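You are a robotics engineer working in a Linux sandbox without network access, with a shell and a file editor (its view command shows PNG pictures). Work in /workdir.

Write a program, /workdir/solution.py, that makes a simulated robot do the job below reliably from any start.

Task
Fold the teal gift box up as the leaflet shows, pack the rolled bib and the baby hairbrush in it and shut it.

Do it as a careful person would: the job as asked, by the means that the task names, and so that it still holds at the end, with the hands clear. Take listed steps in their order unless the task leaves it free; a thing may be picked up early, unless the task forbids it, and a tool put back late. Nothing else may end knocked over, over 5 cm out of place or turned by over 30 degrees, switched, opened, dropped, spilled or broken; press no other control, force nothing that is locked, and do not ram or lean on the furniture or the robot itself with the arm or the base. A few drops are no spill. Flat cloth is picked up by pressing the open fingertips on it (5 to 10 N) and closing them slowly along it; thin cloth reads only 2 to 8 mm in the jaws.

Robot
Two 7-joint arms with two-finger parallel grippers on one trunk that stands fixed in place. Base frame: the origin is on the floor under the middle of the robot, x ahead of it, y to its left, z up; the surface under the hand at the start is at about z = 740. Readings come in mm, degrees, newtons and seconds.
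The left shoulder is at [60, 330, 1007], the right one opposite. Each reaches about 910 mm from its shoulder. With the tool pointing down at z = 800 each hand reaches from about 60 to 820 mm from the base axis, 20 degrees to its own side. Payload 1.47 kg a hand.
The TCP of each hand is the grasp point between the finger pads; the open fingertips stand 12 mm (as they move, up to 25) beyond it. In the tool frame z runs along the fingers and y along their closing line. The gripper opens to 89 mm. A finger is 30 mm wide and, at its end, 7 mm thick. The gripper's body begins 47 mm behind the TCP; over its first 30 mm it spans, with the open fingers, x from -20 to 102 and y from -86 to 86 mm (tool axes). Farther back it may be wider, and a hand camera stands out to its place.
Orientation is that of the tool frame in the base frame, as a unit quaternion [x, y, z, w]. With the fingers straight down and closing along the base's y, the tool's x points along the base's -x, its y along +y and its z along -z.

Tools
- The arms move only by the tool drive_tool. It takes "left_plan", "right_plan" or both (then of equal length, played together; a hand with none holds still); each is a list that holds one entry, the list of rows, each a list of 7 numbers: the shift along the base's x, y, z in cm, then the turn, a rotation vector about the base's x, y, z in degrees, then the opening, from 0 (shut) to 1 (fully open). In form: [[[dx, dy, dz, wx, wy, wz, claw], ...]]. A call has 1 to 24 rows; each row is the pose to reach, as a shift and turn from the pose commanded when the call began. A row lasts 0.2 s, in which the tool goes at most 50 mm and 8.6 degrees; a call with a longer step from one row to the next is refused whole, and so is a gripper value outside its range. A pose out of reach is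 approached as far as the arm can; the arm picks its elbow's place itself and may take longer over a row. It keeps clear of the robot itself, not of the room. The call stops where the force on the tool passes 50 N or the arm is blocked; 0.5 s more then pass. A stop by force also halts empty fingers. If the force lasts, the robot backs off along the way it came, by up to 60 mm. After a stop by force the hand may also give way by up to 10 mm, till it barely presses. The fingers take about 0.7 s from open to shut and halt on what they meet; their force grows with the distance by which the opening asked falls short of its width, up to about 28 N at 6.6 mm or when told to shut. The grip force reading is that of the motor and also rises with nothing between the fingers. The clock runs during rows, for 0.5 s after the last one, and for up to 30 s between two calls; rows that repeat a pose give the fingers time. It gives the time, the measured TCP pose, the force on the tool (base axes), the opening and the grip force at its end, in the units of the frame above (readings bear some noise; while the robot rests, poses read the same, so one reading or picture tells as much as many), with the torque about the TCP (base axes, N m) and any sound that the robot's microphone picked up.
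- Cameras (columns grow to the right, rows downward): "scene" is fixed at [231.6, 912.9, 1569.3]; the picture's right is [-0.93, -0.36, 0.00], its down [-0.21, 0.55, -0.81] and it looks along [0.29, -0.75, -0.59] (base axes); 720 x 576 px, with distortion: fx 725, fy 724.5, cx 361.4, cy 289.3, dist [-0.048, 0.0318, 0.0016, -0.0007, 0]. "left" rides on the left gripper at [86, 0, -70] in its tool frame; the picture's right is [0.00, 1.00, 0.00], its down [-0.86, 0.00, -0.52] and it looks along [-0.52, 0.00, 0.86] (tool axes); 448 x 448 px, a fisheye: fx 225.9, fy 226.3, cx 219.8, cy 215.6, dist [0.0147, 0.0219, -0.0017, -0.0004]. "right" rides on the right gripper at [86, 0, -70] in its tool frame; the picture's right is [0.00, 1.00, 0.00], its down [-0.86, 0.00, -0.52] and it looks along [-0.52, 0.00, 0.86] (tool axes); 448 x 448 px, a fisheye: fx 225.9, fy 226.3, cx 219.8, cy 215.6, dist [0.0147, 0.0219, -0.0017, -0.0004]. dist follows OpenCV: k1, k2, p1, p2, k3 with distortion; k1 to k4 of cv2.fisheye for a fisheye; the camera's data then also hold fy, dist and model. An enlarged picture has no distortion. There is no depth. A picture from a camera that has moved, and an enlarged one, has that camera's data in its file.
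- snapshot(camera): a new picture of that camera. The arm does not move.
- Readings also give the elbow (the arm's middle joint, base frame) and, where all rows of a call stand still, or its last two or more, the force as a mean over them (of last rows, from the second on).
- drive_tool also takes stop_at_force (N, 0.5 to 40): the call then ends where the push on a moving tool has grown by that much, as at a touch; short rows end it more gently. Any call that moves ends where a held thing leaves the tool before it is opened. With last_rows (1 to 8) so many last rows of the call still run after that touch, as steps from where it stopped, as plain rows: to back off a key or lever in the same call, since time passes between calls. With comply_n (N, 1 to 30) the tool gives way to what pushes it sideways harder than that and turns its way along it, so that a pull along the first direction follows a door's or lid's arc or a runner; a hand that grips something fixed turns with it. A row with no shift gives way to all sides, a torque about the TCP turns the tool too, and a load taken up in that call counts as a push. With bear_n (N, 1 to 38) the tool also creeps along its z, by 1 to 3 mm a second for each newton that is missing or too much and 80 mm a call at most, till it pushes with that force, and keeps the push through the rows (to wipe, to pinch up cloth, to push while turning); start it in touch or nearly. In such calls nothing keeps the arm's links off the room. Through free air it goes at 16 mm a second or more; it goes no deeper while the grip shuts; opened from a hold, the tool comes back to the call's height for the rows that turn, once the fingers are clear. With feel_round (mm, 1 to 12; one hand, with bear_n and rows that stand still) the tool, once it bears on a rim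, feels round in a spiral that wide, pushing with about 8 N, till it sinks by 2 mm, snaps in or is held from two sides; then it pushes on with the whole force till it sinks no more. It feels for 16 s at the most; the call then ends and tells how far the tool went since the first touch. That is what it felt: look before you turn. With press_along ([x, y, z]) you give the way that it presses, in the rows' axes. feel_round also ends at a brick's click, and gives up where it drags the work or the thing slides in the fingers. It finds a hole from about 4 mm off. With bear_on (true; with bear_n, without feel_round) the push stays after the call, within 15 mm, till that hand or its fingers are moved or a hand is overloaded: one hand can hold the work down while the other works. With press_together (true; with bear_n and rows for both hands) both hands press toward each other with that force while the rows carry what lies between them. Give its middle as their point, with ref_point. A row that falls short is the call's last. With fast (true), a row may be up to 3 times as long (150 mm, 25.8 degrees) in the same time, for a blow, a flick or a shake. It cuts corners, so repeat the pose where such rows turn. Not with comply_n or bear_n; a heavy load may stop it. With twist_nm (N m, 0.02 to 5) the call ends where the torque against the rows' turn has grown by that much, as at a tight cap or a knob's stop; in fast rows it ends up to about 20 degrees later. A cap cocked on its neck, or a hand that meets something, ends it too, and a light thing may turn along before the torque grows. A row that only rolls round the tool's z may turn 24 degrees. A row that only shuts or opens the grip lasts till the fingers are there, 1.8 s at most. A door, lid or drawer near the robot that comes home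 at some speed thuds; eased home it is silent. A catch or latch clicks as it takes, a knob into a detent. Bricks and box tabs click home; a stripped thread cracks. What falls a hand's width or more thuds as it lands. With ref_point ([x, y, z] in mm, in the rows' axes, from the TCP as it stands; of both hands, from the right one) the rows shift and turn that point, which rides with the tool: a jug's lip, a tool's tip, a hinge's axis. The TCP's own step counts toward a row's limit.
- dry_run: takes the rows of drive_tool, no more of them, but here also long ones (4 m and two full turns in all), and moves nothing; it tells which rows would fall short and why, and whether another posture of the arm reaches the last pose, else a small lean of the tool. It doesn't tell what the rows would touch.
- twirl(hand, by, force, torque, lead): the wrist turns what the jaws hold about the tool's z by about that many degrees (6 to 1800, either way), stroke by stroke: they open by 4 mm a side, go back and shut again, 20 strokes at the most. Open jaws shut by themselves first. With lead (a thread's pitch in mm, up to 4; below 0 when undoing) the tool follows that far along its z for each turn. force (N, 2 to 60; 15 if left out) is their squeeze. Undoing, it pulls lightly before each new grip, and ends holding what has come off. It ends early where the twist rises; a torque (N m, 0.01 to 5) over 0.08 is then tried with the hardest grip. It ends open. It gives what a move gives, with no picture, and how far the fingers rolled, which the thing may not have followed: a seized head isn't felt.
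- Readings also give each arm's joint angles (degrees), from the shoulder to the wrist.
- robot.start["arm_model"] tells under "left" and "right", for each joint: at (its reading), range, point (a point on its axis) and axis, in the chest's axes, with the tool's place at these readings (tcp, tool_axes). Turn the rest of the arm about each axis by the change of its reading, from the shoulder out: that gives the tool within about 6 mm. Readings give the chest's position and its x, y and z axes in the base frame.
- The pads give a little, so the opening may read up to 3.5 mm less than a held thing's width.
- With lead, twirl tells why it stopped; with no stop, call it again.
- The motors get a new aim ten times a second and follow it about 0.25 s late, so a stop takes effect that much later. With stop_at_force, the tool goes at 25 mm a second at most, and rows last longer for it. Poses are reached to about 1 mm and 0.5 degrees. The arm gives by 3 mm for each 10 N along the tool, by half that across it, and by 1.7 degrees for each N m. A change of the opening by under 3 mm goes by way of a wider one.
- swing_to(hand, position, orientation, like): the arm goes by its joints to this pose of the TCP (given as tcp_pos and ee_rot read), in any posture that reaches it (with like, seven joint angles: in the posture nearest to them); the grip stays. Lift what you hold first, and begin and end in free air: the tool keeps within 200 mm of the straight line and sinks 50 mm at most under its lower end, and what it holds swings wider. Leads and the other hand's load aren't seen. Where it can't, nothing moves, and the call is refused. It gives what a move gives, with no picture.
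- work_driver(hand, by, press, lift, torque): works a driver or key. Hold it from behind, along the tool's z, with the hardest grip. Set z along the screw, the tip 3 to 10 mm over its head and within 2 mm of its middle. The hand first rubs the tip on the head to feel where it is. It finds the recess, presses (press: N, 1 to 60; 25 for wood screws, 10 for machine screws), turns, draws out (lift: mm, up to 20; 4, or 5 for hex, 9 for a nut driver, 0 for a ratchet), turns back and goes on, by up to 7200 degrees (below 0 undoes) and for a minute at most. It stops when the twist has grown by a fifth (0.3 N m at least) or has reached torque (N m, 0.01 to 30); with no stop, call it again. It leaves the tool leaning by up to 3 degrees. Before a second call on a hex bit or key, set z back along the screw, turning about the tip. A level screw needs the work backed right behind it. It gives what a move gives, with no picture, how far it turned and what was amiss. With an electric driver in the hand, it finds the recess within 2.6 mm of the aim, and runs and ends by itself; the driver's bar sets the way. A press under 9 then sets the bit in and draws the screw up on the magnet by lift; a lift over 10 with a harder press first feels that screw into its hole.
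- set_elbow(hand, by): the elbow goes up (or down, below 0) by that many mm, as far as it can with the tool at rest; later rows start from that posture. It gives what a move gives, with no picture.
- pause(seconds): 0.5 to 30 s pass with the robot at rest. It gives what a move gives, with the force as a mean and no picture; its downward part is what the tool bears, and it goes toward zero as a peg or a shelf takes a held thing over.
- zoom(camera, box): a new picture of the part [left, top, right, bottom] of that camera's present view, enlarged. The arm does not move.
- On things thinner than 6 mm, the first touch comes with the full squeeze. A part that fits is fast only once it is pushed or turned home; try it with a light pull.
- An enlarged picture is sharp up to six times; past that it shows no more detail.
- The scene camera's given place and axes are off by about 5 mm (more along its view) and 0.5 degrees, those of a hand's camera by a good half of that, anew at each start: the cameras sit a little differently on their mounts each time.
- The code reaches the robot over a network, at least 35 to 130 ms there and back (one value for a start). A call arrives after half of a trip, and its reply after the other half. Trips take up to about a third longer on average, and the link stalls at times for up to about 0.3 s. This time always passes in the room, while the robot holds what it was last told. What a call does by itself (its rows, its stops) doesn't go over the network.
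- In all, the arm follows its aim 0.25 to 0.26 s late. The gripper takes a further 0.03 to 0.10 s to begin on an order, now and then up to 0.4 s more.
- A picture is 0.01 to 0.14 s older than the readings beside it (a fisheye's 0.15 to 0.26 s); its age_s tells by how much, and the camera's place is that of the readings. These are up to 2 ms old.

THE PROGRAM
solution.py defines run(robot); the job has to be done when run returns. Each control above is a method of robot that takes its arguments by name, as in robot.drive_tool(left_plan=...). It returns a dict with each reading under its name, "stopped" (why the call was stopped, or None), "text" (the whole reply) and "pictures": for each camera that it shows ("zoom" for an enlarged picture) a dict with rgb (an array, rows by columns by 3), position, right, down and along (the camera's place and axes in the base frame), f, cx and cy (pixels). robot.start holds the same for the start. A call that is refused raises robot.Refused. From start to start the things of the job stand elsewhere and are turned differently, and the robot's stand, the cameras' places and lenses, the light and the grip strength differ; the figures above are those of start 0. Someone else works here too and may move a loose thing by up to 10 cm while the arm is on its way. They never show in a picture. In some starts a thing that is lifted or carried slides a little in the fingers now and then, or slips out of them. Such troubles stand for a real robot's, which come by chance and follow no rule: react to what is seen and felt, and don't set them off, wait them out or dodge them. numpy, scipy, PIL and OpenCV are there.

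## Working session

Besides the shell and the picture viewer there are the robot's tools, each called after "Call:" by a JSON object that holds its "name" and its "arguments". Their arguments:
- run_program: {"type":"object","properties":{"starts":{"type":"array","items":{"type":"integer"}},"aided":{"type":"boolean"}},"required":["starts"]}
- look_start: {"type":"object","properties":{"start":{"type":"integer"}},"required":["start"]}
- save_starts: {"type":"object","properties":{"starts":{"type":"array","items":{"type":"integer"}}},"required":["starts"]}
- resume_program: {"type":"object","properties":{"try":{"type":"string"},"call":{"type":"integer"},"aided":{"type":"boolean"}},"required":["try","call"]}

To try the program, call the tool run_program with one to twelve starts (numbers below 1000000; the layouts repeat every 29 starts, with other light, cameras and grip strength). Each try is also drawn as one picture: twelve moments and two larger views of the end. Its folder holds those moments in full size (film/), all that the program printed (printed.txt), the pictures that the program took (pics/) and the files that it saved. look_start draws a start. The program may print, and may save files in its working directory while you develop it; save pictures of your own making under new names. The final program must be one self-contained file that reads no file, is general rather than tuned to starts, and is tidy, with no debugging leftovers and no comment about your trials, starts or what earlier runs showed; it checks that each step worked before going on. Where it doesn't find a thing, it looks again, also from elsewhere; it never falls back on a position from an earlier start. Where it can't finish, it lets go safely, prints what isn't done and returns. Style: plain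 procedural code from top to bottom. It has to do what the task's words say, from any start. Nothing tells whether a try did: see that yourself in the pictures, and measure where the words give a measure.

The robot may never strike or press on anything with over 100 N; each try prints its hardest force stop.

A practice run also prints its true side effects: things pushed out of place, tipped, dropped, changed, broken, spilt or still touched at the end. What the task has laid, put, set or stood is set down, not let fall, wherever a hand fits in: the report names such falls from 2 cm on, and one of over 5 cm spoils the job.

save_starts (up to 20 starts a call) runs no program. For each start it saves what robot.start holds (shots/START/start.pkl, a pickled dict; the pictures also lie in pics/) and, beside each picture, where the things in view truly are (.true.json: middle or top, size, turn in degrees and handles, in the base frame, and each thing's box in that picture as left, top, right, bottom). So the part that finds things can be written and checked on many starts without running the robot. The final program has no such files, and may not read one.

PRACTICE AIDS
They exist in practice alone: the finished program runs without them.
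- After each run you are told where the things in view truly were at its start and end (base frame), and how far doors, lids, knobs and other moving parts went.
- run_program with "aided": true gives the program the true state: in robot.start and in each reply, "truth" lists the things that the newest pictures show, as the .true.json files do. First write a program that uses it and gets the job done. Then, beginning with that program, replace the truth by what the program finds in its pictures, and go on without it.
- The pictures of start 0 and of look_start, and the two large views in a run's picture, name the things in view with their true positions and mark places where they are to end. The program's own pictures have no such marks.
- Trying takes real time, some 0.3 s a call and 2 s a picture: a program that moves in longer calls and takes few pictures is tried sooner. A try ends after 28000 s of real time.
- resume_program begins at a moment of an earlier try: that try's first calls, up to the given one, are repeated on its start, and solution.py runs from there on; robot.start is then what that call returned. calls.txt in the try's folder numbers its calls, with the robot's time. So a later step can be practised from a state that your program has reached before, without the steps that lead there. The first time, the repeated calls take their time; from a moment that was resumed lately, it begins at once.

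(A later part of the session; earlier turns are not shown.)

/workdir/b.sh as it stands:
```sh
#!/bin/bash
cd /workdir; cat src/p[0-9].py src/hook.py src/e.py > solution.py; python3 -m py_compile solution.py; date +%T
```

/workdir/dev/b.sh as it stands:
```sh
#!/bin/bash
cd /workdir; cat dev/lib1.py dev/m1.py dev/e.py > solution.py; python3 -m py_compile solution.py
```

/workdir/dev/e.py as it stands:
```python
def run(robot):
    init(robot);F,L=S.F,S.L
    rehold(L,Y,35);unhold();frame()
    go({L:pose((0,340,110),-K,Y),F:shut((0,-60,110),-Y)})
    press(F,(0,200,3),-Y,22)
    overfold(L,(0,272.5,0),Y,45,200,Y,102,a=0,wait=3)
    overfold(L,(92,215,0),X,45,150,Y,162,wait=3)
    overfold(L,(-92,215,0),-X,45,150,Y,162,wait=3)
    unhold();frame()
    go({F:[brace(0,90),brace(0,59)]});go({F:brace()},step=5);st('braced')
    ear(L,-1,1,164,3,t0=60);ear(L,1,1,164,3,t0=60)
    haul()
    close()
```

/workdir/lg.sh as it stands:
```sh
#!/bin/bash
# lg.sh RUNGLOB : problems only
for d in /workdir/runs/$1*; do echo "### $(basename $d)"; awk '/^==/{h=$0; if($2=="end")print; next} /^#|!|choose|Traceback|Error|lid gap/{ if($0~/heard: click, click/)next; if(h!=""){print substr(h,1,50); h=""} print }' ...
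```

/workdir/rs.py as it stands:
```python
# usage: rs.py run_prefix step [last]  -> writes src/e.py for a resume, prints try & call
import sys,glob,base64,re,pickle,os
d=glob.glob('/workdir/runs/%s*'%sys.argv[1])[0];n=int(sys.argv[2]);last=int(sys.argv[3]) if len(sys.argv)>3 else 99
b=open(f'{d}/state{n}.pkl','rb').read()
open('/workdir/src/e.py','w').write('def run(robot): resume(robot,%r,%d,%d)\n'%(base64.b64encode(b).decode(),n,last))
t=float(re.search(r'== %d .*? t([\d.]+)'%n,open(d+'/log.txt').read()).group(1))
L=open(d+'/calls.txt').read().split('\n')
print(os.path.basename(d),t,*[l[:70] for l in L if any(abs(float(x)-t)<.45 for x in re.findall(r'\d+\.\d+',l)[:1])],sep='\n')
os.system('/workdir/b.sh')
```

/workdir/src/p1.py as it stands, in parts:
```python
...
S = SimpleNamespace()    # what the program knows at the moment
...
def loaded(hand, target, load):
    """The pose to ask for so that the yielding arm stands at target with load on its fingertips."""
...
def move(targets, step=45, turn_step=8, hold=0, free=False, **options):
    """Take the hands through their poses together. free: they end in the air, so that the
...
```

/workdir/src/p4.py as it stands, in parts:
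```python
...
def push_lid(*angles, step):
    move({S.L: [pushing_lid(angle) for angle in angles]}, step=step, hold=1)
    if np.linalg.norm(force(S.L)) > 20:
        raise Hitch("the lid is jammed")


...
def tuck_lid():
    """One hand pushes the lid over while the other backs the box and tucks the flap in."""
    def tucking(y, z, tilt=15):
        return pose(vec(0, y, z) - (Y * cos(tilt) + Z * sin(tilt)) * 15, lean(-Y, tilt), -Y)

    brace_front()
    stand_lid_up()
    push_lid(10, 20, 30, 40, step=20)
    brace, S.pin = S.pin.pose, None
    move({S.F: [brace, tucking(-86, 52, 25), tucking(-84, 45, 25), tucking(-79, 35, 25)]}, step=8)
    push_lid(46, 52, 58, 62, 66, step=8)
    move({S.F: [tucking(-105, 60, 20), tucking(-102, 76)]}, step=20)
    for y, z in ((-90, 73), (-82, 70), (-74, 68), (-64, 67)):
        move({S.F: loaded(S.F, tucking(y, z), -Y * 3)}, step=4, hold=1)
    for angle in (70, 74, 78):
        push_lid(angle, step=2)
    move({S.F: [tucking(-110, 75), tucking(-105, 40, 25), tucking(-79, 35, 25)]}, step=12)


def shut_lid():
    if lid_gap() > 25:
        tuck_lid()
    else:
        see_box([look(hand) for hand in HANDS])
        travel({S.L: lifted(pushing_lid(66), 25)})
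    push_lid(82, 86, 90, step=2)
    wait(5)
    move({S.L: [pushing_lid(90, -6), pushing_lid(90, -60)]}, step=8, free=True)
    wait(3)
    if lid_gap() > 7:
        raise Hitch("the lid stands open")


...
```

```bash
cd /workdir && cat > tk.sh <<'E'
#!/bin/bash
# tk.sh RUNPREFIX : the tuck, last lines
for d in /workdir/runs/$1*; do echo "## $(basename $d)"; grep -E '^(tuck_lid|shut_lid)' $d/verbose.txt | sed -n "${2:-3,12}p" | sed -E 's/^[a-z_]+:[0-9]+ t[0-9]+\|//; s/ t0 fw=90 wt=[0-9]+ iw=[0-9]+//; s/ ns=.*//' ; done
E
chmod +x tk.sh; ./tk.sh 061_start2 2,12; ./tk.sh 061_start12 2,12; ./tk.sh 061_start16 2,12
```

```text
## 061_start2
F -1.3 -91.4 27.9 F -1 -1 0|L -1.0 58.3 90.2 F 0 1 2 |box 1 0 1 y-0.8 bw=91 lid=40 f=58
F -1.4 -91.7 28.0 F 0 -2 0|L -1.0 45.4 74.2 F 0 1 1 |box 0 0 1 y-0.8 bw=91 lid=68 f=58
F -0.4 -115.0 71.1 F -0 1 -0|L -0.9 45.1 74.4 F 0 1 1 |box 1 -1 1 y-0.8 bw=91 lid=67 f=58
F -0.8 -101.7 67.9 F -0 -2 -1|L -0.9 45.6 75.3 F -1 1 3 |box 1 -1 1 y-0.8 bw=91 lid=66 f=66
F -0.8 -93.7 64.2 F 1 -2 0|L -0.9 45.9 75.9 F -3 3 5 |box 1 -1 1 y-0.8 bw=91 lid=65 f=79
F -1.5 -85.0 62.6 F 1 -2 1|L -0.9 46.5 76.9 F -2 4 6 |box 1 -1 1 y-0.8 bw=91 lid=64 f=91
F -1.6 -75.6 61.1 F 2 -2 -0|L -0.5 46.5 77.4 F -2 4 7 |box 1 -1 1 y-0.8 bw=91 lid=63 f=104
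F -2.1 -75.7 60.7 F 1 -3 0|L -0.1 44.6 76.3 F -1 4 9 |box 2 -2 1 y-0.8 bw=91 lid=65 f=107
F -1.8 -75.8 61.3 F -1 -3 0|L -0.1 43.6 70.5 F 0 2 6 |box 2 -2 1 y-0.8 bw=90 lid=72 f=110
F -1.5 -76.6 61.4 F 1 -3 0|L 0.2 42.4 68.5 F -1 3 8 |box 2 -2 1 y-0.8 bw=91 lid=74 f=111
F -1.0 -93.3 28.4 F 1 -3 -0|L -0.5 42.8 64.1 F -0 1 2 |box 1 -2 1 y-0.8 bw=89 lid=82 f=95
## 061_start20
F 0.3 -95.0 30.7 F -1 -4 2|L 0.2 58.0 88.8 F -0 2 2 |box 0 -4 1 y-0.2 bw=91 lid=37 f=59
F 0.2 -94.9 30.1 F -1 -4 1|L -0.8 43.5 75.3 F 1 1 3 |box -1 -3 1 y-0.2 bw=91 lid=66 f=59
F 0.0 -116.7 73.6 F -0 1 -1|L -0.9 43.6 74.9 F -0 0 3 |box -1 -3 1 y-0.2 bw=91 lid=66 f=59
F -0.3 -103.0 69.9 F -1 -2 0|L -0.9 44.7 75.6 F -2 1 4 |box -1 -3 1 y-0.2 bw=90 lid=66 f=65
F -0.3 -95.3 66.9 F 1 -2 -0|L -0.4 45.0 76.8 F -2 2 6 |box -1 -3 1 y-0.2 bw=90 lid=64 f=79
F -0.5 -88.0 64.8 F 2 -2 -2|L -0.4 45.1 77.4 F -2 3 6 |box -1 -3 1 y-0.2 bw=91 lid=63 f=89
F -0.8 -77.3 63.1 F 0 -2 0|L -0.3 45.6 77.9 F -3 3 7 |box 0 -3 1 y-0.2 bw=91 lid=62 f=104
F -1.5 -77.4 62.4 F 1 -2 1|L 0.8 43.9 76.2 F -2 4 9 |box 1 -4 1 y-0.2 bw=91 lid=64 f=108
F -1.2 -77.6 63.1 F 1 -2 0|L 1.3 42.4 70.8 F -0 2 6 |box 1 -4 1 y-0.2 bw=90 lid=71 f=112
F -0.8 -77.9 63.3 F 0 -3 0|L 1.4 41.6 69.3 F -2 3 8 |box 1 -4 1 y-0.2 bw=91 lid=72 f=113
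F -0.3 -95.4 29.3 F 0 -4 -0|L 0.5 42.4 65.3 F 0 2 4 |box 0 -4 1 y-0.2 bw=89 lid=79 f=96
## 061_start12
F 4.0 -94.0 47.7 F -9 -7 36|L -0.5 58.2 90.9 F 2 2 1 |box 1 -5 1 y1.4 bw=91 lid=35 f=57
F 4.2 -93.9 47.7 F -10 -7 37|L -1.6 44.4 76.3 F -1 -0 2 |box 1 -5 1 y1.4 bw=91 lid=64 f=57
F -0.3 -115.8 71.9 F -0 -1 0|L -0.7 44.5 76.1 F -0 1 2 |box 2 -5 1 y1.4 bw=91 lid=64 f=57
F -0.5 -102.3 68.3 F 0 -2 0|L -0.3 45.0 76.7 F -2 1 5 |box 2 -5 1 y1.4 bw=90 lid=63 f=64
F -0.6 -93.9 65.1 F 0 -4 0|L -0.3 45.6 77.7 F -3 3 7 |box 2 -5 1 y1.4 bw=91 lid=61 f=78
F -0.9 -86.6 62.6 F 1 -3 -0|L -0.0 46.0 78.5 F -3 5 8 |box 2 -5 1 y1.4 bw=91 lid=60 f=89
F -1.3 -75.9 61.2 F 1 -4 -1|L 0.2 46.0 79.0 F -2 5 10 |box 2 -5 1 y1.4 bw=91 lid=59 f=104
F -1.5 -75.3 61.4 F -0 -3 -1|L 0.5 44.2 75.7 F -2 3 9 |box 3 -6 1 y1.4 bw=91 lid=64 f=112
F -0.7 -75.7 62.2 F -1 -2 0|L 0.8 42.5 71.1 F -0 2 7 |box 3 -6 1 y1.4 bw=90 lid=70 f=116
F -0.9 -76.1 61.6 F 1 -4 1|L 0.8 41.8 69.1 F -1 2 9 |box 3 -5 1 y0.4 bw=91 lid=72 f=118
F 0.2 -93.6 28.0 F 0 -4 1|L 1.0 43.4 65.5 F 0 2 4 |box 3 -2 1 y1.4 bw=91 lid=78 f=98
## 061_start16
F -0.9 -92.7 27.7 F 0 -1 -1|L -1.6 57.6 86.7 F -0 1 3 |box -1 2 1 y-0.5 bw=91 lid=44 f=59
F -0.6 -93.3 28.0 F -0 -1 2|L -2.0 45.2 72.4 F -1 0 2 |box -0 -2 1 y-0.5 bw=91 lid=69 f=59
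F 0.1 -117.4 72.2 F -1 -0 -1|L -1.8 45.3 72.4 F 0 1 3 |box -0 -2 1 y-0.5 bw=91 lid=69 f=59
F -0.4 -103.2 68.2 F -0 -2 1|L -1.8 45.8 73.6 F -2 1 4 |box -0 -2 1 y-0.5 bw=91 lid=68 f=68
F -0.5 -94.4 65.5 F 1 -2 -1|L -1.6 46.2 74.8 F -2 2 6 |box -0 -2 1 y-0.5 bw=91 lid=66 f=82
F -0.8 -87.2 62.5 F 0 -3 -1|L -1.4 46.2 75.0 F -2 2 5 |box -0 -2 1 y-0.5 bw=91 lid=66 f=93
F -0.4 -76.6 61.8 F 1 -2 -0|L -1.2 46.4 75.6 F -2 4 7 |box -0 -2 1 y-0.5 bw=91 lid=65 f=106
F -0.5 -76.3 62.2 F -0 -2 0|L -0.5 45.1 71.0 F -1 2 4 |box 1 -3 1 y-0.5 bw=90 lid=71 f=110
F -0.7 -77.1 61.6 F 1 -2 0|L -0.5 43.9 70.0 F -2 4 8 |box 1 -3 1 y-0.5 bw=91 lid=72 f=110
F -0.8 -77.4 61.6 F 0 -4 0|L 0.1 42.9 67.2 F -2 4 9 |box 2 -3 1 y-0.5 bw=91 lid=75 f=113
F -0.4 -94.3 27.2 F 1 -2 0|L -1.2 42.3 62.5 F 0 2 2 |box 1 -3 1 y-0.5 bw=90 lid=82 f=96
```

```bash
cd /workdir && python3 - <<'E'
def sub(p,old,new):
    s=open(p).read(); assert s.count(old)==1,(p,old,s.count(old)); open(p,'w').write(s.replace(old,new))
sub('src/p4.py','''    move({S.F: [brace, tucking(-86, 52, 25), tucking(-84, 45, 25), tucking(-79, 35, 25)]}, step=8)
''','''    move({S.F: [brace, tucking(-89, 51, 25)]}, step=8, hold=1)
    move({S.F: [tucking(-88, 44, 25), tucking(-79, 35, 25)]}, step=5)
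''')
sub('src/p4.py','''    for angle in (70, 74, 78):
        push_lid(angle, step=2)
''','''    for angle, y in ((70, -64), (74, -64), (78, -64), (81, -66), (84, -69)):
        move({S.F: loaded(S.F, tucking(y, 67), -Y * 3)})
        push_lid(angle, step=2)
''')
sub('src/p4.py','''    push_lid(82, 86, 90, step=2)
''','''    push_lid(84, 87, 90, step=2)
''')
E
python3 rs.py 062_start6 18
```

```text
02:12:14
062_start6
641.8
339 641.8 s drive_tool
340 641.9 s snapshot
341 642.1 s snapshot
```

Call:
{"name": "resume_program", "arguments": {"try": "062_start6", "call": 341, "aided": true}}

```text
start 6: the program ran to its end; ended at 701 s after 40 calls; force stops 0; side effects: gift bib was dropped, not set down; rolled bib was let fall 23 cm into its place; picture: runs/063_start6/film.png
truly, at the start (base frame, mm): teal gift box middle [615.0, -50.0, 741.0], turned 25.0 degrees; rolled bib middle [620.0, 327.0, 753.0], turned -6.0 degrees; teal gift box inside top [614.0, -49.0, 743.0], turned 25.0 degrees; baby hairbrush middle [542.0, -436.0, 752.0], turned 175.0 degrees; teal gift box lid middle [528.0, 132.0, 741.0], turned to 0.0 degrees (shut 90.0, open 0.0); teal gift box left lid wing middle [426.0, 87.0, 741.0], turned to 0.0 degrees (shut 90.0, open 0.0); teal gift box lid flap middle [488.0, 216.0, 741.0], turned to 0.0 degrees (shut 90.0, open 0.0); teal gift box back wall middle [570.0, 43.0, 741.0], turned to -0.0 degrees (shut 90.0, open 0.0); teal gift box left back ear middle [460.0, -10.0, 741.0], turned to 0.0 degrees (shut 90.0, open 0.0); teal gift box right lid wing middle [628.0, 183.0, 741.0], turned to 0.0 degrees (shut 90.0, open 0.0); teal gift box left front ear middle [548.0, -195.0, 741.0], turned to -0.0 degrees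 (shut 90.0, open 0.0); teal gift box left side middle [503.0, -103.0, 741.0], turned to 0.0 degrees (shut 90.0, open 0.0); teal gift box right back ear middle [682.0, 95.0, 741.0], turned to 0.0 degrees (shut 90.0, open 0.0); teal gift box right side middle [726.0, 3.0, 741.0], turned to 0.0 degrees (shut 90.0, open 0.0); teal gift box front wall middle [659.0, -143.0, 741.0], turned to -0.0 degrees (shut 90.0, open 0.0); teal gift box wall top middle [672.0, -170.0, 741.0], turned to -0.0 degrees (shut 90.0, open 0.0)
truly, at the end (base frame, mm): teal gift box middle [613.0, -64.0, 741.0], turned 91.0 degrees; rolled bib middle [525.0, -37.0, 768.0], turned 111.0 degrees; teal gift box inside top [611.0, -64.0, 743.0], turned 91.0 degrees; baby hairbrush middle [605.0, -75.0, 755.0], turned -92.0 degrees; teal gift box lid flap middle [365.0, -70.0, 861.0], turned to 58.9 degrees (shut 90.0, open 0.0); teal gift box left lid wing middle [437.0, -160.0, 823.0], turned to 91.0 degrees (shut 90.0, open 0.0); teal gift box right lid wing middle [433.0, 22.0, 822.0], turned to 93.7 degrees (shut 90.0, open 0.0); teal gift box lid middle [428.0, -68.0, 803.0], turned to -0.5 degrees (shut 90.0, open 0.0); teal gift box left back ear middle [544.0, -134.0, 769.0], turned to 95.4 degrees (shut 90.0, open 0.0); teal gift box back wall middle [513.0, -66.0, 755.0], turned to 30.0 degrees (shut 90.0, open 0.0); teal gift box right back ear middle [542.0, 2.0, 768.0], turned to 98.6 degrees (shut 90.0, open 0.0); teal gift box left side middle [615.0, -161.0, 768.0], turned to 89.0 degrees (shut 90.0, open 0.0); teal gift box right side middle [610.0, 33.0, 768.0], turned to 89.3 degrees (shut 90.0, open 0.0); teal gift box left front ear middle [687.0, -130.0, 769.0], turned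 to 89.6 degrees (shut 90.0, open 0.0); teal gift box wall top middle [686.0, -63.0, 795.0], turned to 86.5 degrees (shut 90.0, open 0.0); teal gift box inner wall middle [682.0, -63.0, 769.0], turned to 92.7 degrees (shut 90.0, open 0.0)
truly, parts that move: teal gift box lid turns from 90 (shut) to 0 (open) degrees: 0 at the start, -0.5 to 0.2 on the way, -0.5 at the end; teal gift box left lid wing turns from 90 (shut) to 0 (open) degrees: 0 at the start, 0 to 91 on the way, 91 at the end; teal gift box lid flap turns from 90 (shut) to 0 (open) degrees: 0 at the start, 0 to 58.9 on the way, 58.9 at the end; teal gift box back wall turns from 90 (shut) to 0 (open) degrees: -0 at the start, -0 to 36.7 on the way, 30 at the end; teal gift box left back ear turns from 90 (shut) to 0 (open) degrees: 0 at the start, 0 to 95.7 on the way, 95.4 at the end; teal gift box right lid wing turns from 90 (shut) to 0 (open) degrees: 0 at the start, 0 to 93.8 on the way, 93.7 at the end; teal gift box left front ear turns from 90 (shut) to 0 (open) degrees: -0 at the start, -0 to 89.6 on the way, 89.6 at the end; teal gift box left side turns from 90 (shut) to 0 (open) degrees: 0 at the start, 0 to 89 on the way, 89 at the end
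```

```bash
cd /workdir && ./lg.sh 063; ./tk.sh 063 1,24
```

```text
### 063_start6
== 18 shut the lid t642.2 |box 34 -8 1 y89.1 t0 fw
  lid gap 35 60 85 |box 34 -8 1 y89.1 t0 fw=90 wt=86 iw=93 bw=30 f=59 ns=89 nfe=90 nbe=95 nw=91 fs=89 ffe=90 fbe=99 fw=94
# Could not shut the lid: the box does not look as it should
  lid gap 29 60 91 |box 169 -79 1 y53.3 t0 fw=90 wt=86 iw=93 bw=30 f=59 ns=89 nfe=90 nbe=95 nw=91 fs=89 ffe=90 fbe=99 fw=94
# Could not shut the lid: the box does not look as it should
  lid gap 49 40 91 |box 77 18 1 y-86.8 t0 fw=90 wt=86 iw=93 bw=30 f=59 ns=89 nfe=90 nbe=95 nw=91 fs=89 ffe=90 fbe=99 fw=94
# Could not shut the lid: the box does not look as it should
  lid gap 39 50 91 |box 185 -88 1 y49.4 t0 fw=90 wt=86 iw=93 bw=30 f=59 ns=89 nfe=90 nbe=95 nw=91 fs=89 ffe=90 fbe=99 fw=94
# Could not shut the lid: the box does not look as it should
== end |box 110 21 1 y-86.5 t0 fw=90 wt=86 iw=93 bw=30 f=59 ns=89 nfe=90 nbe=95 nw=91 fs=89 ffe=90 fbe=99 fw=94
## 063_start6
```

```bash
cd /workdir && echo > src/e.py; ./b.sh
```

```text
02:17:36
```

Call:
{"name": "run_program", "arguments": {"starts": [9,10,13,14,17,21,24,27], "aided": true}}

```text
start 9: the program ran to its end; ended at 660 s after 363 calls; force stops 0; side effects: none; picture: runs/064_start9/film.png
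truly, at the start (base frame, mm): teal gift box middle [488.0, 12.0, 741.0], turned -31.0 degrees; rolled bib middle [486.0, 377.0, 753.0], turned 50.0 degrees; teal gift box inside top [489.0, 14.0, 743.0], turned -31.0 degrees; baby hairbrush middle [561.0, -344.0, 752.0], turned 84.0 degrees; teal gift box inner wall middle [404.0, -127.0, 741.0], turned to -0.0 degrees (shut 90.0, open 0.0); teal gift box wall top middle [419.0, -101.0, 741.0], turned to -0.0 degrees (shut 90.0, open 0.0); teal gift box front wall middle [434.0, -76.0, 741.0], turned to -0.0 degrees (shut 90.0, open 0.0); teal gift box right front ear middle [540.0, -139.0, 741.0], turned to -0.0 degrees (shut 90.0, open 0.0); teal gift box left back ear middle [436.0, 164.0, 741.0], turned to 0.0 degrees (shut 90.0, open 0.0); teal gift box left front ear middle [330.0, -12.0, 741.0], turned to -0.0 degrees (shut 90.0, open 0.0); teal gift box left lid wing middle [498.0, 245.0, 741.0], turned to 0.0 degrees (shut 90.0, open 0.0); teal gift box right side middle [593.0, -51.0, 741.0], turned to 0.0 degrees (shut 90.0, open 0.0); teal gift box left side middle [383.0, 76.0, 741.0], turned to 0.0 degrees (shut 90.0, open 0.0); teal gift box back wall middle [541.0, 101.0, 741.0], turned to -0.0 degrees (shut 90.0, open 0.0); teal gift box lid middle [592.0, 185.0, 741.0], turned to 0.0 degrees (shut 90.0, open 0.0); teal gift box right back ear middle [646.0, 36.0, 741.0], turned to 0.0 degrees (shut 90.0, open 0.0)
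truly, at the end (base frame, mm): teal gift box wall top middle [499.0, -104.0, 795.0], turned to 89.6 degrees (shut 90.0, open 0.0); teal gift box lid middle [502.0, -24.0, 795.0], turned to 92.2 degrees (shut 90.0, open 0.0); teal gift box lid flap middle [500.0, -97.0, 773.0], turned to 86.6 degrees (shut 90.0, open 0.0); teal gift box inner wall middle [499.0, -101.0, 768.0], turned to 90.5 degrees (shut 90.0, open 0.0); teal gift box front wall middle [499.0, -108.0, 768.0], turned to 89.5 degrees (shut 90.0, open 0.0); teal gift box right side middle [599.0, -34.0, 768.0], turned to 89.3 degrees (shut 90.0, open 0.0); teal gift box left lid wing middle [410.0, -24.0, 774.0], turned to 90.9 degrees (shut 90.0, open 0.0); teal gift box back wall middle [505.0, 47.0, 768.0], turned to 87.6 degrees (shut 90.0, open 0.0); teal gift box left side middle [405.0, -28.0, 768.0], turned to 89.3 degrees (shut 90.0, open 0.0); leaflet middle [847.0, -4.0, 873.0], turned -94.0 degrees
truly, parts that move: teal gift box inner wall turns from 90 (shut) to 0 (open) degrees: -0 at the start, -0 to 108.4 on the way, 90.5 at the end; teal gift box wall top turns from 90 (shut) to 0 (open) degrees: -0 at the start, -0 to 150.9 on the way, 89.6 at the end; teal gift box front wall turns from 90 (shut) to 0 (open) degrees: -0 at the start, -0 to 90.5 on the way, 89.5 at the end; teal gift box right front ear turns from 90 (shut) to 0 (open) degrees: -0 at the start, -12.2 to 143.2 on the way, 89.6 at the end; teal gift box left back ear turns from 90 (shut) to 0 (open) degrees: 0 at the start, -14.9 to 161.4 on the way, 89.8 at the end; teal gift box left front ear turns from 90 (shut) to 0 (open) degrees: -0 at the start, -14.9 to 146.4 on the way, 89.6 at the end; teal gift box left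 lid wing turns from 90 (shut) to 0 (open) degrees: 0 at the start, 0 to 161 on the way, 90.9 at the end; teal gift box right side turns from 90 (shut) to 0 (open) degrees: 0 at the start, 0 to 140.6 on the way, 89.3 at the end

start 10: the program ran to its end; ended at 655 s after 358 calls; force stops 0; side effects: none; picture: runs/064_start10/film.png
truly, at the start (base frame, mm): teal gift box middle [603.0, -116.0, 741.0], turned 7.0 degrees; rolled bib middle [618.0, 305.0, 753.0], turned -53.0 degrees; teal gift box inside top [603.0, -115.0, 743.0], turned 7.0 degrees; baby hairbrush middle [623.0, -414.0, 752.0], turned 166.0 degrees; teal gift box left lid wing middle [466.0, 73.0, 741.0], turned to 0.0 degrees (shut 90.0, open 0.0); teal gift box lid middle [578.0, 83.0, 741.0], turned to 0.0 degrees (shut 90.0, open 0.0); teal gift box lid flap middle [567.0, 176.0, 741.0], turned to 0.0 degrees (shut 90.0, open 0.0); teal gift box left back ear middle [468.0, -30.0, 741.0], turned to 0.0 degrees (shut 90.0, open 0.0); teal gift box back wall middle [590.0, -14.0, 741.0], turned to -0.0 degrees (shut 90.0, open 0.0); teal gift box right lid wing middle [689.0, 100.0, 741.0], turned to 0.0 degrees (shut 90.0, open 0.0); thumb nut middle [475.0, -622.0, 748.0], turned 90.0 degrees; thumb nut middle [475.0, -684.0, 748.0], turned 90.0 degrees; teal gift box left side middle [481.0, -132.0, 741.0], turned to 0.0 degrees (shut 90.0, open 0.0); teal gift box right back ear middle [712.0, 1.0, 741.0], turned to 0.0 degrees (shut 90.0, open 0.0); thumb nut middle [475.0, -560.0, 748.0], turned 90.0 degrees; thumb nut middle [475.0, -746.0, 748.0], turned 90.0 degrees
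truly, at the end (base frame, mm): teal gift box middle [586.0, -131.0, 741.0], turned 2.0 degrees; teal gift box wall top middle [589.0, -205.0, 795.0], turned to 89.3 degrees (shut 90.0, open 0.0); teal gift box lid middle [586.0, -124.0, 795.0], turned to 91.8 degrees (shut 90.0, open 0.0); teal gift box lid flap middle [588.0, -197.0, 774.0], turned to 87.4 degrees (shut 90.0, open 0.0); teal gift box inner wall middle [588.0, -201.0, 768.0], turned to 90.4 degrees (shut 90.0, open 0.0); teal gift box front wall middle [589.0, -208.0, 768.0], turned to 89.5 degrees (shut 90.0, open 0.0); teal gift box left lid wing middle [494.0, -131.0, 775.0], turned to 90.8 degrees (shut 90.0, open 0.0); teal gift box left side middle [489.0, -134.0, 768.0], turned to 89.3 degrees (shut 90.0, open 0.0); teal gift box back wall middle [584.0, -54.0, 768.0], turned to 87.8 degrees (shut 90.0, open 0.0); teal gift box right side middle [683.0, -128.0, 768.0], turned to 89.3 degrees (shut 90.0, open 0.0); leaflet middle [865.0, -19.0, 873.0], turned -85.0 degrees
truly, parts that move: teal gift box left lid wing turns from 90 (shut) to 0 (open) degrees: 0 at the start, 0 to 161.4 on the way, 90.8 at the end; teal gift box lid turns from 90 (shut) to 0 (open) degrees: 0 at the start, -7.7 to 91.8 on the way, 91.8 at the end; teal gift box lid flap turns from 90 (shut) to 0 (open) degrees: 0 at the start, -0.1 to 114.5 on the way, 87.4 at the end; teal gift box left back ear turns from 90 (shut) to 0 (open) degrees: 0 at the start, -18 to 162.1 on the way, 91.2 at the end; teal gift box back wall turns from 90 (shut) to 0 (open) degrees: -0 at the start, -0.2 to 90.6 on the way, 87.8 at the end; teal gift box right lid wing turns from 90 (shut) to 0 (open) degrees: 0 at the start, 0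 to 162.2 on the way, 93 at the end; teal gift box left side turns from 90 (shut) to 0 (open) degrees: 0 at the start, 0 to 142.7 on the way, 89.3 at the end; teal gift box right back ear turns from 90 (shut) to 0 (open) degrees: 0 at the start, -13.8 to 163.9 on the way, 91.6 at the end

start 13: the program ran to its end; ended at 646 s after 344 calls; force stops 0; side effects: none; picture: runs/064_start13/film.png
truly, at the start (base frame, mm): teal gift box middle [569.0, -77.0, 741.0], turned -17.0 degrees; rolled bib middle [581.0, 314.0, 753.0], turned 176.0 degrees; teal gift box inside top [570.0, -75.0, 743.0], turned -17.0 degrees; baby hairbrush middle [574.0, -344.0, 752.0], turned -14.0 degrees; teal gift box left front ear middle [422.0, -139.0, 741.0], turned to -0.0 degrees (shut 90.0, open 0.0); teal gift box wall top middle [531.0, -204.0, 741.0], turned to -0.0 degrees (shut 90.0, open 0.0); teal gift box left back ear middle [481.0, 57.0, 741.0], turned to 0.0 degrees (shut 90.0, open 0.0); teal gift box inner wall middle [522.0, -232.0, 741.0], turned to -0.0 degrees (shut 90.0, open 0.0); teal gift box left lid wing middle [521.0, 152.0, 741.0], turned to 0.0 degrees (shut 90.0, open 0.0); teal gift box front wall middle [540.0, -176.0, 741.0], turned to -0.0 degrees (shut 90.0, open 0.0); teal gift box left side middle [451.0, -41.0, 741.0], turned to 0.0 degrees (shut 90.0, open 0.0); teal gift box lid middle [627.0, 116.0, 741.0], turned to 0.0 degrees (shut 90.0, open 0.0); teal gift box back wall middle [599.0, 22.0, 741.0], turned to -0.0 degrees (shut 90.0, open 0.0); teal gift box right front ear middle [657.0, -210.0, 741.0], turned to -0.0 degrees (shut 90.0, open 0.0); teal gift box lid flap middle [654.0, 205.0, 741.0],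 turned to 0.0 degrees (shut 90.0, open 0.0); teal gift box right side middle [687.0, -112.0, 741.0], turned to 0.0 degrees (shut 90.0, open 0.0)
truly, at the end (base frame, mm): teal gift box wall top middle [559.0, -146.0, 795.0], turned to 89.3 degrees (shut 90.0, open 0.0); teal gift box lid middle [565.0, -66.0, 795.0], turned to 92.1 degrees (shut 90.0, open 0.0); teal gift box lid flap middle [560.0, -138.0, 772.0], turned to 87.2 degrees (shut 90.0, open 0.0); teal gift box inner wall middle [559.0, -143.0, 768.0], turned to 90.4 degrees (shut 90.0, open 0.0); teal gift box front wall middle [559.0, -150.0, 768.0], turned to 89.5 degrees (shut 90.0, open 0.0); teal gift box left lid wing middle [473.0, -63.0, 774.0], turned to 90.3 degrees (shut 90.0, open 0.0); teal gift box left side middle [468.0, -66.0, 768.0], turned to 89.3 degrees (shut 90.0, open 0.0); teal gift box right side middle [661.0, -80.0, 768.0], turned to 89.3 degrees (shut 90.0, open 0.0); teal gift box back wall middle [570.0, 5.0, 768.0], turned to 87.8 degrees (shut 90.0, open 0.0); leaflet middle [878.0, -114.0, 873.0], turned -107.0 degrees
truly, parts that move: teal gift box left front ear turns from 90 (shut) to 0 (open) degrees: -0 at the start, -16.2 to 141.9 on the way, 89.6 at the end; teal gift box wall top turns from 90 (shut) to 0 (open) degrees: -0 at the start, -0.1 to 153 on the way, 89.3 at the end; teal gift box left back ear turns from 90 (shut) to 0 (open) degrees: 0 at the start, -16.2 to 164.1 on the way, 91.6 at the end; teal gift box inner wall turns from 90 (shut) to 0 (open) degrees: -0 at the start, -0 to 108.3 on the way, 90.4 at the end; teal gift box left lid wing turns from 90 (shut) to 0 (open) degrees: 0 at the start, 0 to 158.1 on the way, 90.3 at the end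; teal gift box front wall turns from 90 (shut) to 0 (open) degrees: -0 at the start, -0 to 90.5 on the way, 89.5 at the end; teal gift box left side turns from 90 (shut) to 0 (open) degrees: 0 at the start, 0 to 142 on the way, 89.3 at the end; teal gift box lid turns from 90 (shut) to 0 (open) degrees: 0 at the start, -7.4 to 92.1 on the way, 92.1 at the end

start 14: the program ran to its end; ended at 640 s after 347 calls; force stops 0; side effects: none; picture: runs/064_start14/film.png
truly, at the start (base frame, mm): teal gift box middle [543.0, -193.0, 741.0], turned 4.0 degrees; rolled bib middle [587.0, 212.0, 753.0], turned 160.0 degrees; teal gift box inside top [543.0, -192.0, 743.0], turned 4.0 degrees; baby hairbrush middle [697.0, -507.0, 752.0], turned -55.0 degrees; teal gift box inner wall middle [553.0, -356.0, 741.0], turned to -0.0 degrees (shut 90.0, open 0.0); teal gift box wall top middle [551.0, -326.0, 741.0], turned to -0.0 degrees (shut 90.0, open 0.0); teal gift box front wall middle [549.0, -296.0, 741.0], turned to -0.0 degrees (shut 90.0, open 0.0); teal gift box left front ear middle [427.0, -304.0, 741.0], turned to -0.0 degrees (shut 90.0, open 0.0); teal gift box left side middle [420.0, -201.0, 741.0], turned to 0.0 degrees (shut 90.0, open 0.0); teal gift box lid flap middle [524.0, 101.0, 741.0], turned to 0.0 degrees (shut 90.0, open 0.0); teal gift box left lid wing middle [418.0, 4.0, 741.0], turned to 0.0 degrees (shut 90.0, open 0.0); teal gift box right front ear middle [672.0, -288.0, 741.0], turned to -0.0 degrees (shut 90.0, open 0.0); teal gift box lid middle [530.0, 8.0, 741.0], turned to 0.0 degrees (shut 90.0, open 0.0); thumb nut middle [475.0, -610.0, 748.0], turned 90.0 degrees; teal gift box left back ear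 middle [414.0, -99.0, 741.0], turned to 0.0 degrees (shut 90.0, open 0.0); teal gift box back wall middle [536.0, -90.0, 741.0], turned to -0.0 degrees (shut 90.0, open 0.0)
truly, at the end (base frame, mm): teal gift box wall top middle [557.0, -255.0, 795.0], turned to 87.5 degrees (shut 90.0, open 0.0); teal gift box lid middle [556.0, -175.0, 795.0], turned to 91.8 degrees (shut 90.0, open 0.0); teal gift box lid flap middle [556.0, -247.0, 773.0], turned to 87.6 degrees (shut 90.0, open 0.0); teal gift box inner wall middle [557.0, -252.0, 769.0], turned to 92.1 degrees (shut 90.0, open 0.0); teal gift box front wall middle [557.0, -259.0, 768.0], turned to 89.5 degrees (shut 90.0, open 0.0); teal gift box left side middle [459.0, -183.0, 768.0], turned to 89.2 degrees (shut 90.0, open 0.0); teal gift box right side middle [653.0, -181.0, 768.0], turned to 89.2 degrees (shut 90.0, open 0.0); teal gift box back wall middle [555.0, -104.0, 768.0], turned to 88.1 degrees (shut 90.0, open 0.0); leaflet middle [922.0, -175.0, 873.0], turned -82.0 degrees
truly, parts that move: teal gift box inner wall turns from 90 (shut) to 0 (open) degrees: -0 at the start, -0 to 108.4 on the way, 92.1 at the end; teal gift box wall top turns from 90 (shut) to 0 (open) degrees: -0 at the start, -0.1 to 152 on the way, 87.5 at the end; teal gift box front wall turns from 90 (shut) to 0 (open) degrees: -0 at the start, -0 to 90.5 on the way, 89.5 at the end; teal gift box left front ear turns from 90 (shut) to 0 (open) degrees: -0 at the start, -18.1 to 141.1 on the way, 89.6 at the end; teal gift box left side turns from 90 (shut) to 0 (open) degrees: 0 at the start, 0 to 142.7 on the way, 89.2 at the end; teal gift box lid flap turns from 90 (shut) to 0 (open) degrees: 0 at the start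, -0.1 to 112 on the way, 87.6 at the end; teal gift box left lid wing turns from 90 (shut) to 0 (open) degrees: 0 at the start, 0 to 159.2 on the way, 90.9 at the end; teal gift box right front ear turns from 90 (shut) to 0 (open) degrees: -0 at the start, -12.7 to 143.1 on the way, 89.6 at the end

start 17: the program ran to its end; ended at 672 s after 358 calls; force stops 1, the hardest at 50 N; side effects: none; picture: runs/064_start17/film.png
truly, at the start (base frame, mm): teal gift box middle [610.0, -130.0, 741.0], turned 7.0 degrees; rolled bib middle [550.0, 252.0, 753.0], turned 127.0 degrees; teal gift box inside top [610.0, -128.0, 743.0], turned 7.0 degrees; baby hairbrush middle [623.0, -511.0, 752.0], turned 94.0 degrees; teal gift box left lid wing middle [475.0, 60.0, 741.0], turned to 0.0 degrees (shut 90.0, open 0.0); teal gift box lid middle [587.0, 70.0, 741.0], turned to 0.0 degrees (shut 90.0, open 0.0); teal gift box lid flap middle [576.0, 163.0, 741.0], turned to 0.0 degrees (shut 90.0, open 0.0); teal gift box back wall middle [598.0, -28.0, 741.0], turned to -0.0 degrees (shut 90.0, open 0.0); teal gift box left back ear middle [476.0, -42.0, 741.0], turned to 0.0 degrees (shut 90.0, open 0.0); thumb nut middle [475.0, -672.0, 748.0], turned 90.0 degrees; thumb nut middle [475.0, -610.0, 748.0], turned 90.0 degrees; thumb nut middle [475.0, -734.0, 748.0], turned 90.0 degrees; teal gift box right lid wing middle [698.0, 86.0, 741.0], turned to 0.0 degrees (shut 90.0, open 0.0); thumb nut middle [475.0, -796.0, 748.0], turned 90.0 degrees; teal gift box right back ear middle [720.0, -14.0, 741.0], turned to 0.0 degrees (shut 90.0, open 0.0); teal gift box left side middle [487.0, -144.0, 741.0], turned to 0.0 degrees (shut 90.0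, open 0.0)
truly, at the end (base frame, mm): teal gift box wall top middle [584.0, -246.0, 795.0], turned to 88.8 degrees (shut 90.0, open 0.0); teal gift box lid middle [581.0, -166.0, 794.0], turned to 92.1 degrees (shut 90.0, open 0.0); teal gift box lid flap middle [584.0, -238.0, 772.0], turned to 87.6 degrees (shut 90.0, open 0.0); teal gift box inner wall middle [584.0, -242.0, 769.0], turned to 90.4 degrees (shut 90.0, open 0.0); teal gift box front wall middle [584.0, -249.0, 768.0], turned to 89.5 degrees (shut 90.0, open 0.0); teal gift box left lid wing middle [489.0, -173.0, 774.0], turned to 90.7 degrees (shut 90.0, open 0.0); teal gift box left side middle [484.0, -176.0, 768.0], turned to 89.3 degrees (shut 90.0, open 0.0); teal gift box back wall middle [578.0, -95.0, 768.0], turned to 87.9 degrees (shut 90.0, open 0.0); teal gift box right side middle [678.0, -168.0, 768.0], turned to 89.3 degrees (shut 90.0, open 0.0); leaflet middle [900.0, -227.0, 873.0], turned -109.0 degrees
truly, parts that move: teal gift box left lid wing turns from 90 (shut) to 0 (open) degrees: 0 at the start, 0 to 158.4 on the way, 90.7 at the end; teal gift box lid turns from 90 (shut) to 0 (open) degrees: 0 at the start, -7.2 to 92.1 on the way, 92.1 at the end; teal gift box lid flap turns from 90 (shut) to 0 (open) degrees: 0 at the start, 0 to 114.7 on the way, 87.6 at the end; teal gift box back wall turns from 90 (shut) to 0 (open) degrees: -0 at the start, -0.2 to 90.6 on the way, 87.9 at the end; teal gift box left back ear turns from 90 (shut) to 0 (open) degrees: 0 at the start, -16.7 to 166.2 on the way, 92.4 at the end; teal gift box right lid wing turns from 90 (shut) to 0 (open) degrees: 0 at the start, 0 to 162.3 on the way, 92.8 at the end; teal gift box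 right back ear turns from 90 (shut) to 0 (open) degrees: 0 at the start, -14.1 to 165.1 on the way, 92.4 at the end; teal gift box left side turns from 90 (shut) to 0 (open) degrees: 0 at the start, 0 to 142.2 on the way, 89.3 at the end

start 21: the program ran to its end; ended at 644 s after 346 calls; force stops 0; side effects: none; picture: runs/064_start21/film.png
truly, at the start (base frame, mm): teal gift box middle [578.0, -95.0, 741.0], turned -16.0 degrees; rolled bib middle [568.0, 337.0, 753.0], turned 65.0 degrees; teal gift box inside top [579.0, -93.0, 743.0], turned -16.0 degrees; baby hairbrush middle [659.0, -346.0, 752.0], turned 29.0 degrees; teal gift box left back ear middle [488.0, 38.0, 741.0], turned to 0.0 degrees (shut 90.0, open 0.0); teal gift box left lid wing middle [527.0, 133.0, 741.0], turned to 0.0 degrees (shut 90.0, open 0.0); teal gift box left side middle [460.0, -60.0, 741.0], turned to 0.0 degrees (shut 90.0, open 0.0); thumb nut middle [475.0, -634.0, 748.0], turned 90.0 degrees; thumb nut middle [475.0, -572.0, 748.0], turned 90.0 degrees; teal gift box lid middle [634.0, 99.0, 741.0], turned to 0.0 degrees (shut 90.0, open 0.0); thumb nut middle [475.0, -696.0, 748.0], turned 90.0 degrees; teal gift box back wall middle [607.0, 5.0, 741.0], turned to -0.0 degrees (shut 90.0, open 0.0); thumb nut middle [475.0, -510.0, 748.0], turned 90.0 degrees; teal gift box lid flap middle [660.0, 189.0, 741.0], turned to 0.0 degrees (shut 90.0, open 0.0); teal gift box left front ear middle [432.0, -159.0, 741.0], turned to -0.0 degrees (shut 90.0, open 0.0); teal gift box right lid wing middle [743.0, 71.0, 741.0], turned to 0.0 degrees (shut 90.0, open 0.0)
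truly, at the end (base frame, mm): teal gift box wall top middle [566.0, -171.0, 795.0], turned to 88.6 degrees (shut 90.0, open 0.0); teal gift box lid middle [571.0, -90.0, 795.0], turned to 91.7 degrees (shut 90.0, open 0.0); teal gift box lid flap middle [567.0, -163.0, 774.0], turned to 87.7 degrees (shut 90.0, open 0.0); teal gift box inner wall middle [567.0, -167.0, 769.0], turned to 91.0 degrees (shut 90.0, open 0.0); teal gift box front wall middle [566.0, -174.0, 768.0], turned to 89.5 degrees (shut 90.0, open 0.0); teal gift box left lid wing middle [480.0, -88.0, 775.0], turned to 90.4 degrees (shut 90.0, open 0.0); teal gift box left side middle [474.0, -91.0, 768.0], turned to 89.2 degrees (shut 90.0, open 0.0); teal gift box right side middle [668.0, -103.0, 768.0], turned to 89.2 degrees (shut 90.0, open 0.0); teal gift box back wall middle [576.0, -20.0, 768.0], turned to 87.8 degrees (shut 90.0, open 0.0); leaflet middle [893.0, -86.0, 873.0], turned -103.0 degrees; plain roller middle [630.0, -518.0, 760.0], turned -90.0 degrees; thumb nut middle [475.0, -510.0, 748.0], turned 90.0 degrees
truly, parts that move: teal gift box left back ear turns from 90 (shut) to 0 (open) degrees: 0 at the start, -13.5 to 159.4 on the way, 91.1 at the end; teal gift box left lid wing turns from 90 (shut) to 0 (open) degrees: 0 at the start, 0 to 158.9 on the way, 90.4 at the end; teal gift box left side turns from 90 (shut) to 0 (open) degrees: 0 at the start, 0 to 141.2 on the way, 89.2 at the end; teal gift box lid turns from 90 (shut) to 0 (open) degrees: 0 at the start, -9.1 to 91.7 on the way, 91.7 at the end; teal gift box back wall turns from 90 (shut) to 0 (open) degrees: -0 at the start, -0.3 to 90.6 on the way, 87.8 at the end; teal gift box lid flap turns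 from 90 (shut) to 0 (open) degrees: 0 at the start, -0.1 to 110.2 on the way, 87.7 at the end; teal gift box left front ear turns from 90 (shut) to 0 (open) degrees: -0 at the start, -13.5 to 144.6 on the way, 89.6 at the end; teal gift box right lid wing turns from 90 (shut) to 0 (open) degrees: 0 at the start, 0 to 163.4 on the way, 93.6 at the end

start 24: the program ran to its end; ended at 645 s after 348 calls; force stops 0; side effects: none; picture: runs/064_start24/film.png
truly, at the start (base frame, mm): teal gift box middle [585.0, 66.0, 741.0], turned 175.0 degrees; rolled bib middle [810.0, 319.0, 753.0], turned -159.0 degrees; teal gift box inside top [585.0, 64.0, 743.0], turned 175.0 degrees; baby hairbrush middle [634.0, -402.0, 752.0], turned -105.0 degrees; teal gift box right lid wing middle [454.0, -127.0, 741.0], turned to 0.0 degrees (shut 90.0, open 0.0); teal gift box lid middle [566.0, -134.0, 741.0], turned to 0.0 degrees (shut 90.0, open 0.0); teal gift box lid flap middle [558.0, -228.0, 741.0], turned to 0.0 degrees (shut 90.0, open 0.0); teal gift box right back ear middle [453.0, -25.0, 741.0], turned to 0.0 degrees (shut 90.0, open 0.0); teal gift box back wall middle [575.0, -37.0, 741.0], turned to -0.0 degrees (shut 90.0, open 0.0); teal gift box left lid wing middle [678.0, -148.0, 741.0], turned to 0.0 degrees (shut 90.0, open 0.0); teal gift box right side middle [462.0, 77.0, 741.0], turned to 0.0 degrees (shut 90.0, open 0.0); teal gift box left back ear middle [698.0, -48.0, 741.0], turned to 0.0 degrees (shut 90.0, open 0.0)
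truly, at the end (base frame, mm): teal gift box middle [566.0, 71.0, 741.0], turned 177.0 degrees; teal gift box wall top middle [569.0, 144.0, 795.0], turned to 89.1 degrees (shut 90.0, open 0.0); teal gift box lid middle [565.0, 64.0, 794.0], turned to 92.1 degrees (shut 90.0, open 0.0); teal gift box lid flap middle [569.0, 137.0, 772.0], turned to 86.9 degrees (shut 90.0, open 0.0); teal gift box inner wall middle [569.0, 141.0, 769.0], turned to 90.9 degrees (shut 90.0, open 0.0); teal gift box front wall middle [569.0, 148.0, 768.0], turned to 89.5 degrees (shut 90.0, open 0.0); teal gift box right lid wing middle [474.0, 72.0, 774.0], turned to 90.3 degrees (shut 90.0, open 0.0); teal gift box right side middle [469.0, 76.0, 768.0], turned to 89.3 degrees (shut 90.0, open 0.0); teal gift box back wall middle [562.0, -7.0, 768.0], turned to 87.9 degrees (shut 90.0, open 0.0); teal gift box left side middle [662.0, 66.0, 768.0], turned to 89.3 degrees (shut 90.0, open 0.0); leaflet middle [957.0, -20.0, 873.0], turned -91.0 degrees
truly, parts that move: teal gift box right lid wing turns from 90 (shut) to 0 (open) degrees: 0 at the start, 0 to 162.6 on the way, 90.3 at the end; teal gift box lid turns from 90 (shut) to 0 (open) degrees: 0 at the start, -4.2 to 92.1 on the way, 92.1 at the end; teal gift box lid flap turns from 90 (shut) to 0 (open) degrees: 0 at the start, 0 to 107.7 on the way, 86.9 at the end; teal gift box right back ear turns from 90 (shut) to 0 (open) degrees: 0 at the start, -14.4 to 162 on the way, 92 at the end; teal gift box back wall turns from 90 (shut) to 0 (open) degrees: -0 at the start, -0.1 to 90.6 on the way, 87.9 at the end; teal gift box left lid wing turns from 90 (shut) to 0 (open) degrees: 0 at the start, 0 to 158.5 on the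 way, 90.5 at the end; teal gift box right side turns from 90 (shut) to 0 (open) degrees: 0 at the start, 0 to 141.6 on the way, 89.3 at the end; teal gift box left back ear turns from 90 (shut) to 0 (open) degrees: 0 at the start, -9.3 to 162 on the way, 92 at the end

start 27: the program ran to its end; ended at 735 s after 390 calls; force stops 0; side effects: none; picture: runs/064_start27/film.png
truly, at the start (base frame, mm): teal gift box middle [597.0, 54.0, 741.0], turned -27.0 degrees; rolled bib middle [492.0, 385.0, 753.0], turned 168.0 degrees; teal gift box inside top [598.0, 55.0, 743.0], turned -27.0 degrees; baby hairbrush middle [696.0, -206.0, 752.0], turned 130.0 degrees; teal gift box left lid wing middle [590.0, 287.0, 741.0], turned to 0.0 degrees (shut 90.0, open 0.0); teal gift box left back ear middle [534.0, 201.0, 741.0], turned to 0.0 degrees (shut 90.0, open 0.0); teal gift box right front ear middle [660.0, -94.0, 741.0], turned to -0.0 degrees (shut 90.0, open 0.0); teal gift box lid middle [689.0, 233.0, 741.0], turned to 0.0 degrees (shut 90.0, open 0.0); teal gift box back wall middle [644.0, 146.0, 741.0], turned to -0.0 degrees (shut 90.0, open 0.0); teal gift box inner wall middle [523.0, -91.0, 741.0], turned to -0.0 degrees (shut 90.0, open 0.0); teal gift box lid flap middle [731.0, 316.0, 741.0], turned to 0.0 degrees (shut 90.0, open 0.0); teal gift box wall top middle [536.0, -65.0, 741.0], turned to -0.0 degrees (shut 90.0, open 0.0); teal gift box front wall middle [550.0, -38.0, 741.0], turned to -0.0 degrees (shut 90.0, open 0.0); teal gift box left side middle [487.0, 110.0, 741.0], turned to 0.0 degrees (shut 90.0, open 0.0); teal gift box right side middle [706.0, -3.0, 741.0], turned to 0.0 degrees (shut 90.0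, open 0.0); teal gift box right lid wing middle [790.0, 184.0, 741.0], turned to 0.0 degrees (shut 90.0, open 0.0)
truly, at the end (base frame, mm): teal gift box middle [559.0, 53.0, 741.0], turned -9.0 degrees; teal gift box wall top middle [546.0, -19.0, 795.0], turned to 89.3 degrees (shut 90.0, open 0.0); teal gift box lid middle [560.0, 60.0, 795.0], turned to 92.2 degrees (shut 90.0, open 0.0); teal gift box lid flap middle [548.0, -11.0, 773.0], turned to 87.1 degrees (shut 90.0, open 0.0); teal gift box inner wall middle [547.0, -16.0, 768.0], turned to 90.3 degrees (shut 90.0, open 0.0); teal gift box front wall middle [546.0, -23.0, 768.0], turned to 89.5 degrees (shut 90.0, open 0.0); teal gift box right side middle [654.0, 37.0, 768.0], turned to 89.3 degrees (shut 90.0, open 0.0); teal gift box left lid wing middle [468.0, 72.0, 774.0], turned to 89.6 degrees (shut 90.0, open 0.0); teal gift box back wall middle [571.0, 130.0, 768.0], turned to 87.6 degrees (shut 90.0, open 0.0); teal gift box left side middle [463.0, 69.0, 768.0], turned to 89.3 degrees (shut 90.0, open 0.0); leaflet middle [913.0, -47.0, 873.0], turned -86.0 degrees
truly, parts that move: teal gift box left lid wing turns from 90 (shut) to 0 (open) degrees: 0 at the start, 0 to 160.4 on the way, 89.6 at the end; teal gift box left back ear turns from 90 (shut) to 0 (open) degrees: 0 at the start, -10.7 to 161.8 on the way, 89.8 at the end; teal gift box right front ear turns from 90 (shut) to 0 (open) degrees: -0 at the start, -10.4 to 140.9 on the way, 89.6 at the end; teal gift box lid turns from 90 (shut) to 0 (open) degrees: 0 at the start, -2.9 to 92.2 on the way, 92.2 at the end; teal gift box back wall turns from 90 (shut) to 0 (open) degrees: -0 at the start, -0.1 to 90.6 on the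 way, 87.6 at the end; teal gift box inner wall turns from 90 (shut) to 0 (open) degrees: -0 at the start, -0 to 107.8 on the way, 90.3 at the end; teal gift box lid flap turns from 90 (shut) to 0 (open) degrees: 0 at the start, 0 to 105.2 on the way, 87.1 at the end; teal gift box wall top turns from 90 (shut) to 0 (open) degrees: -0 at the start, -0.1 to 152.7 on the way, 89.3 at the end
```

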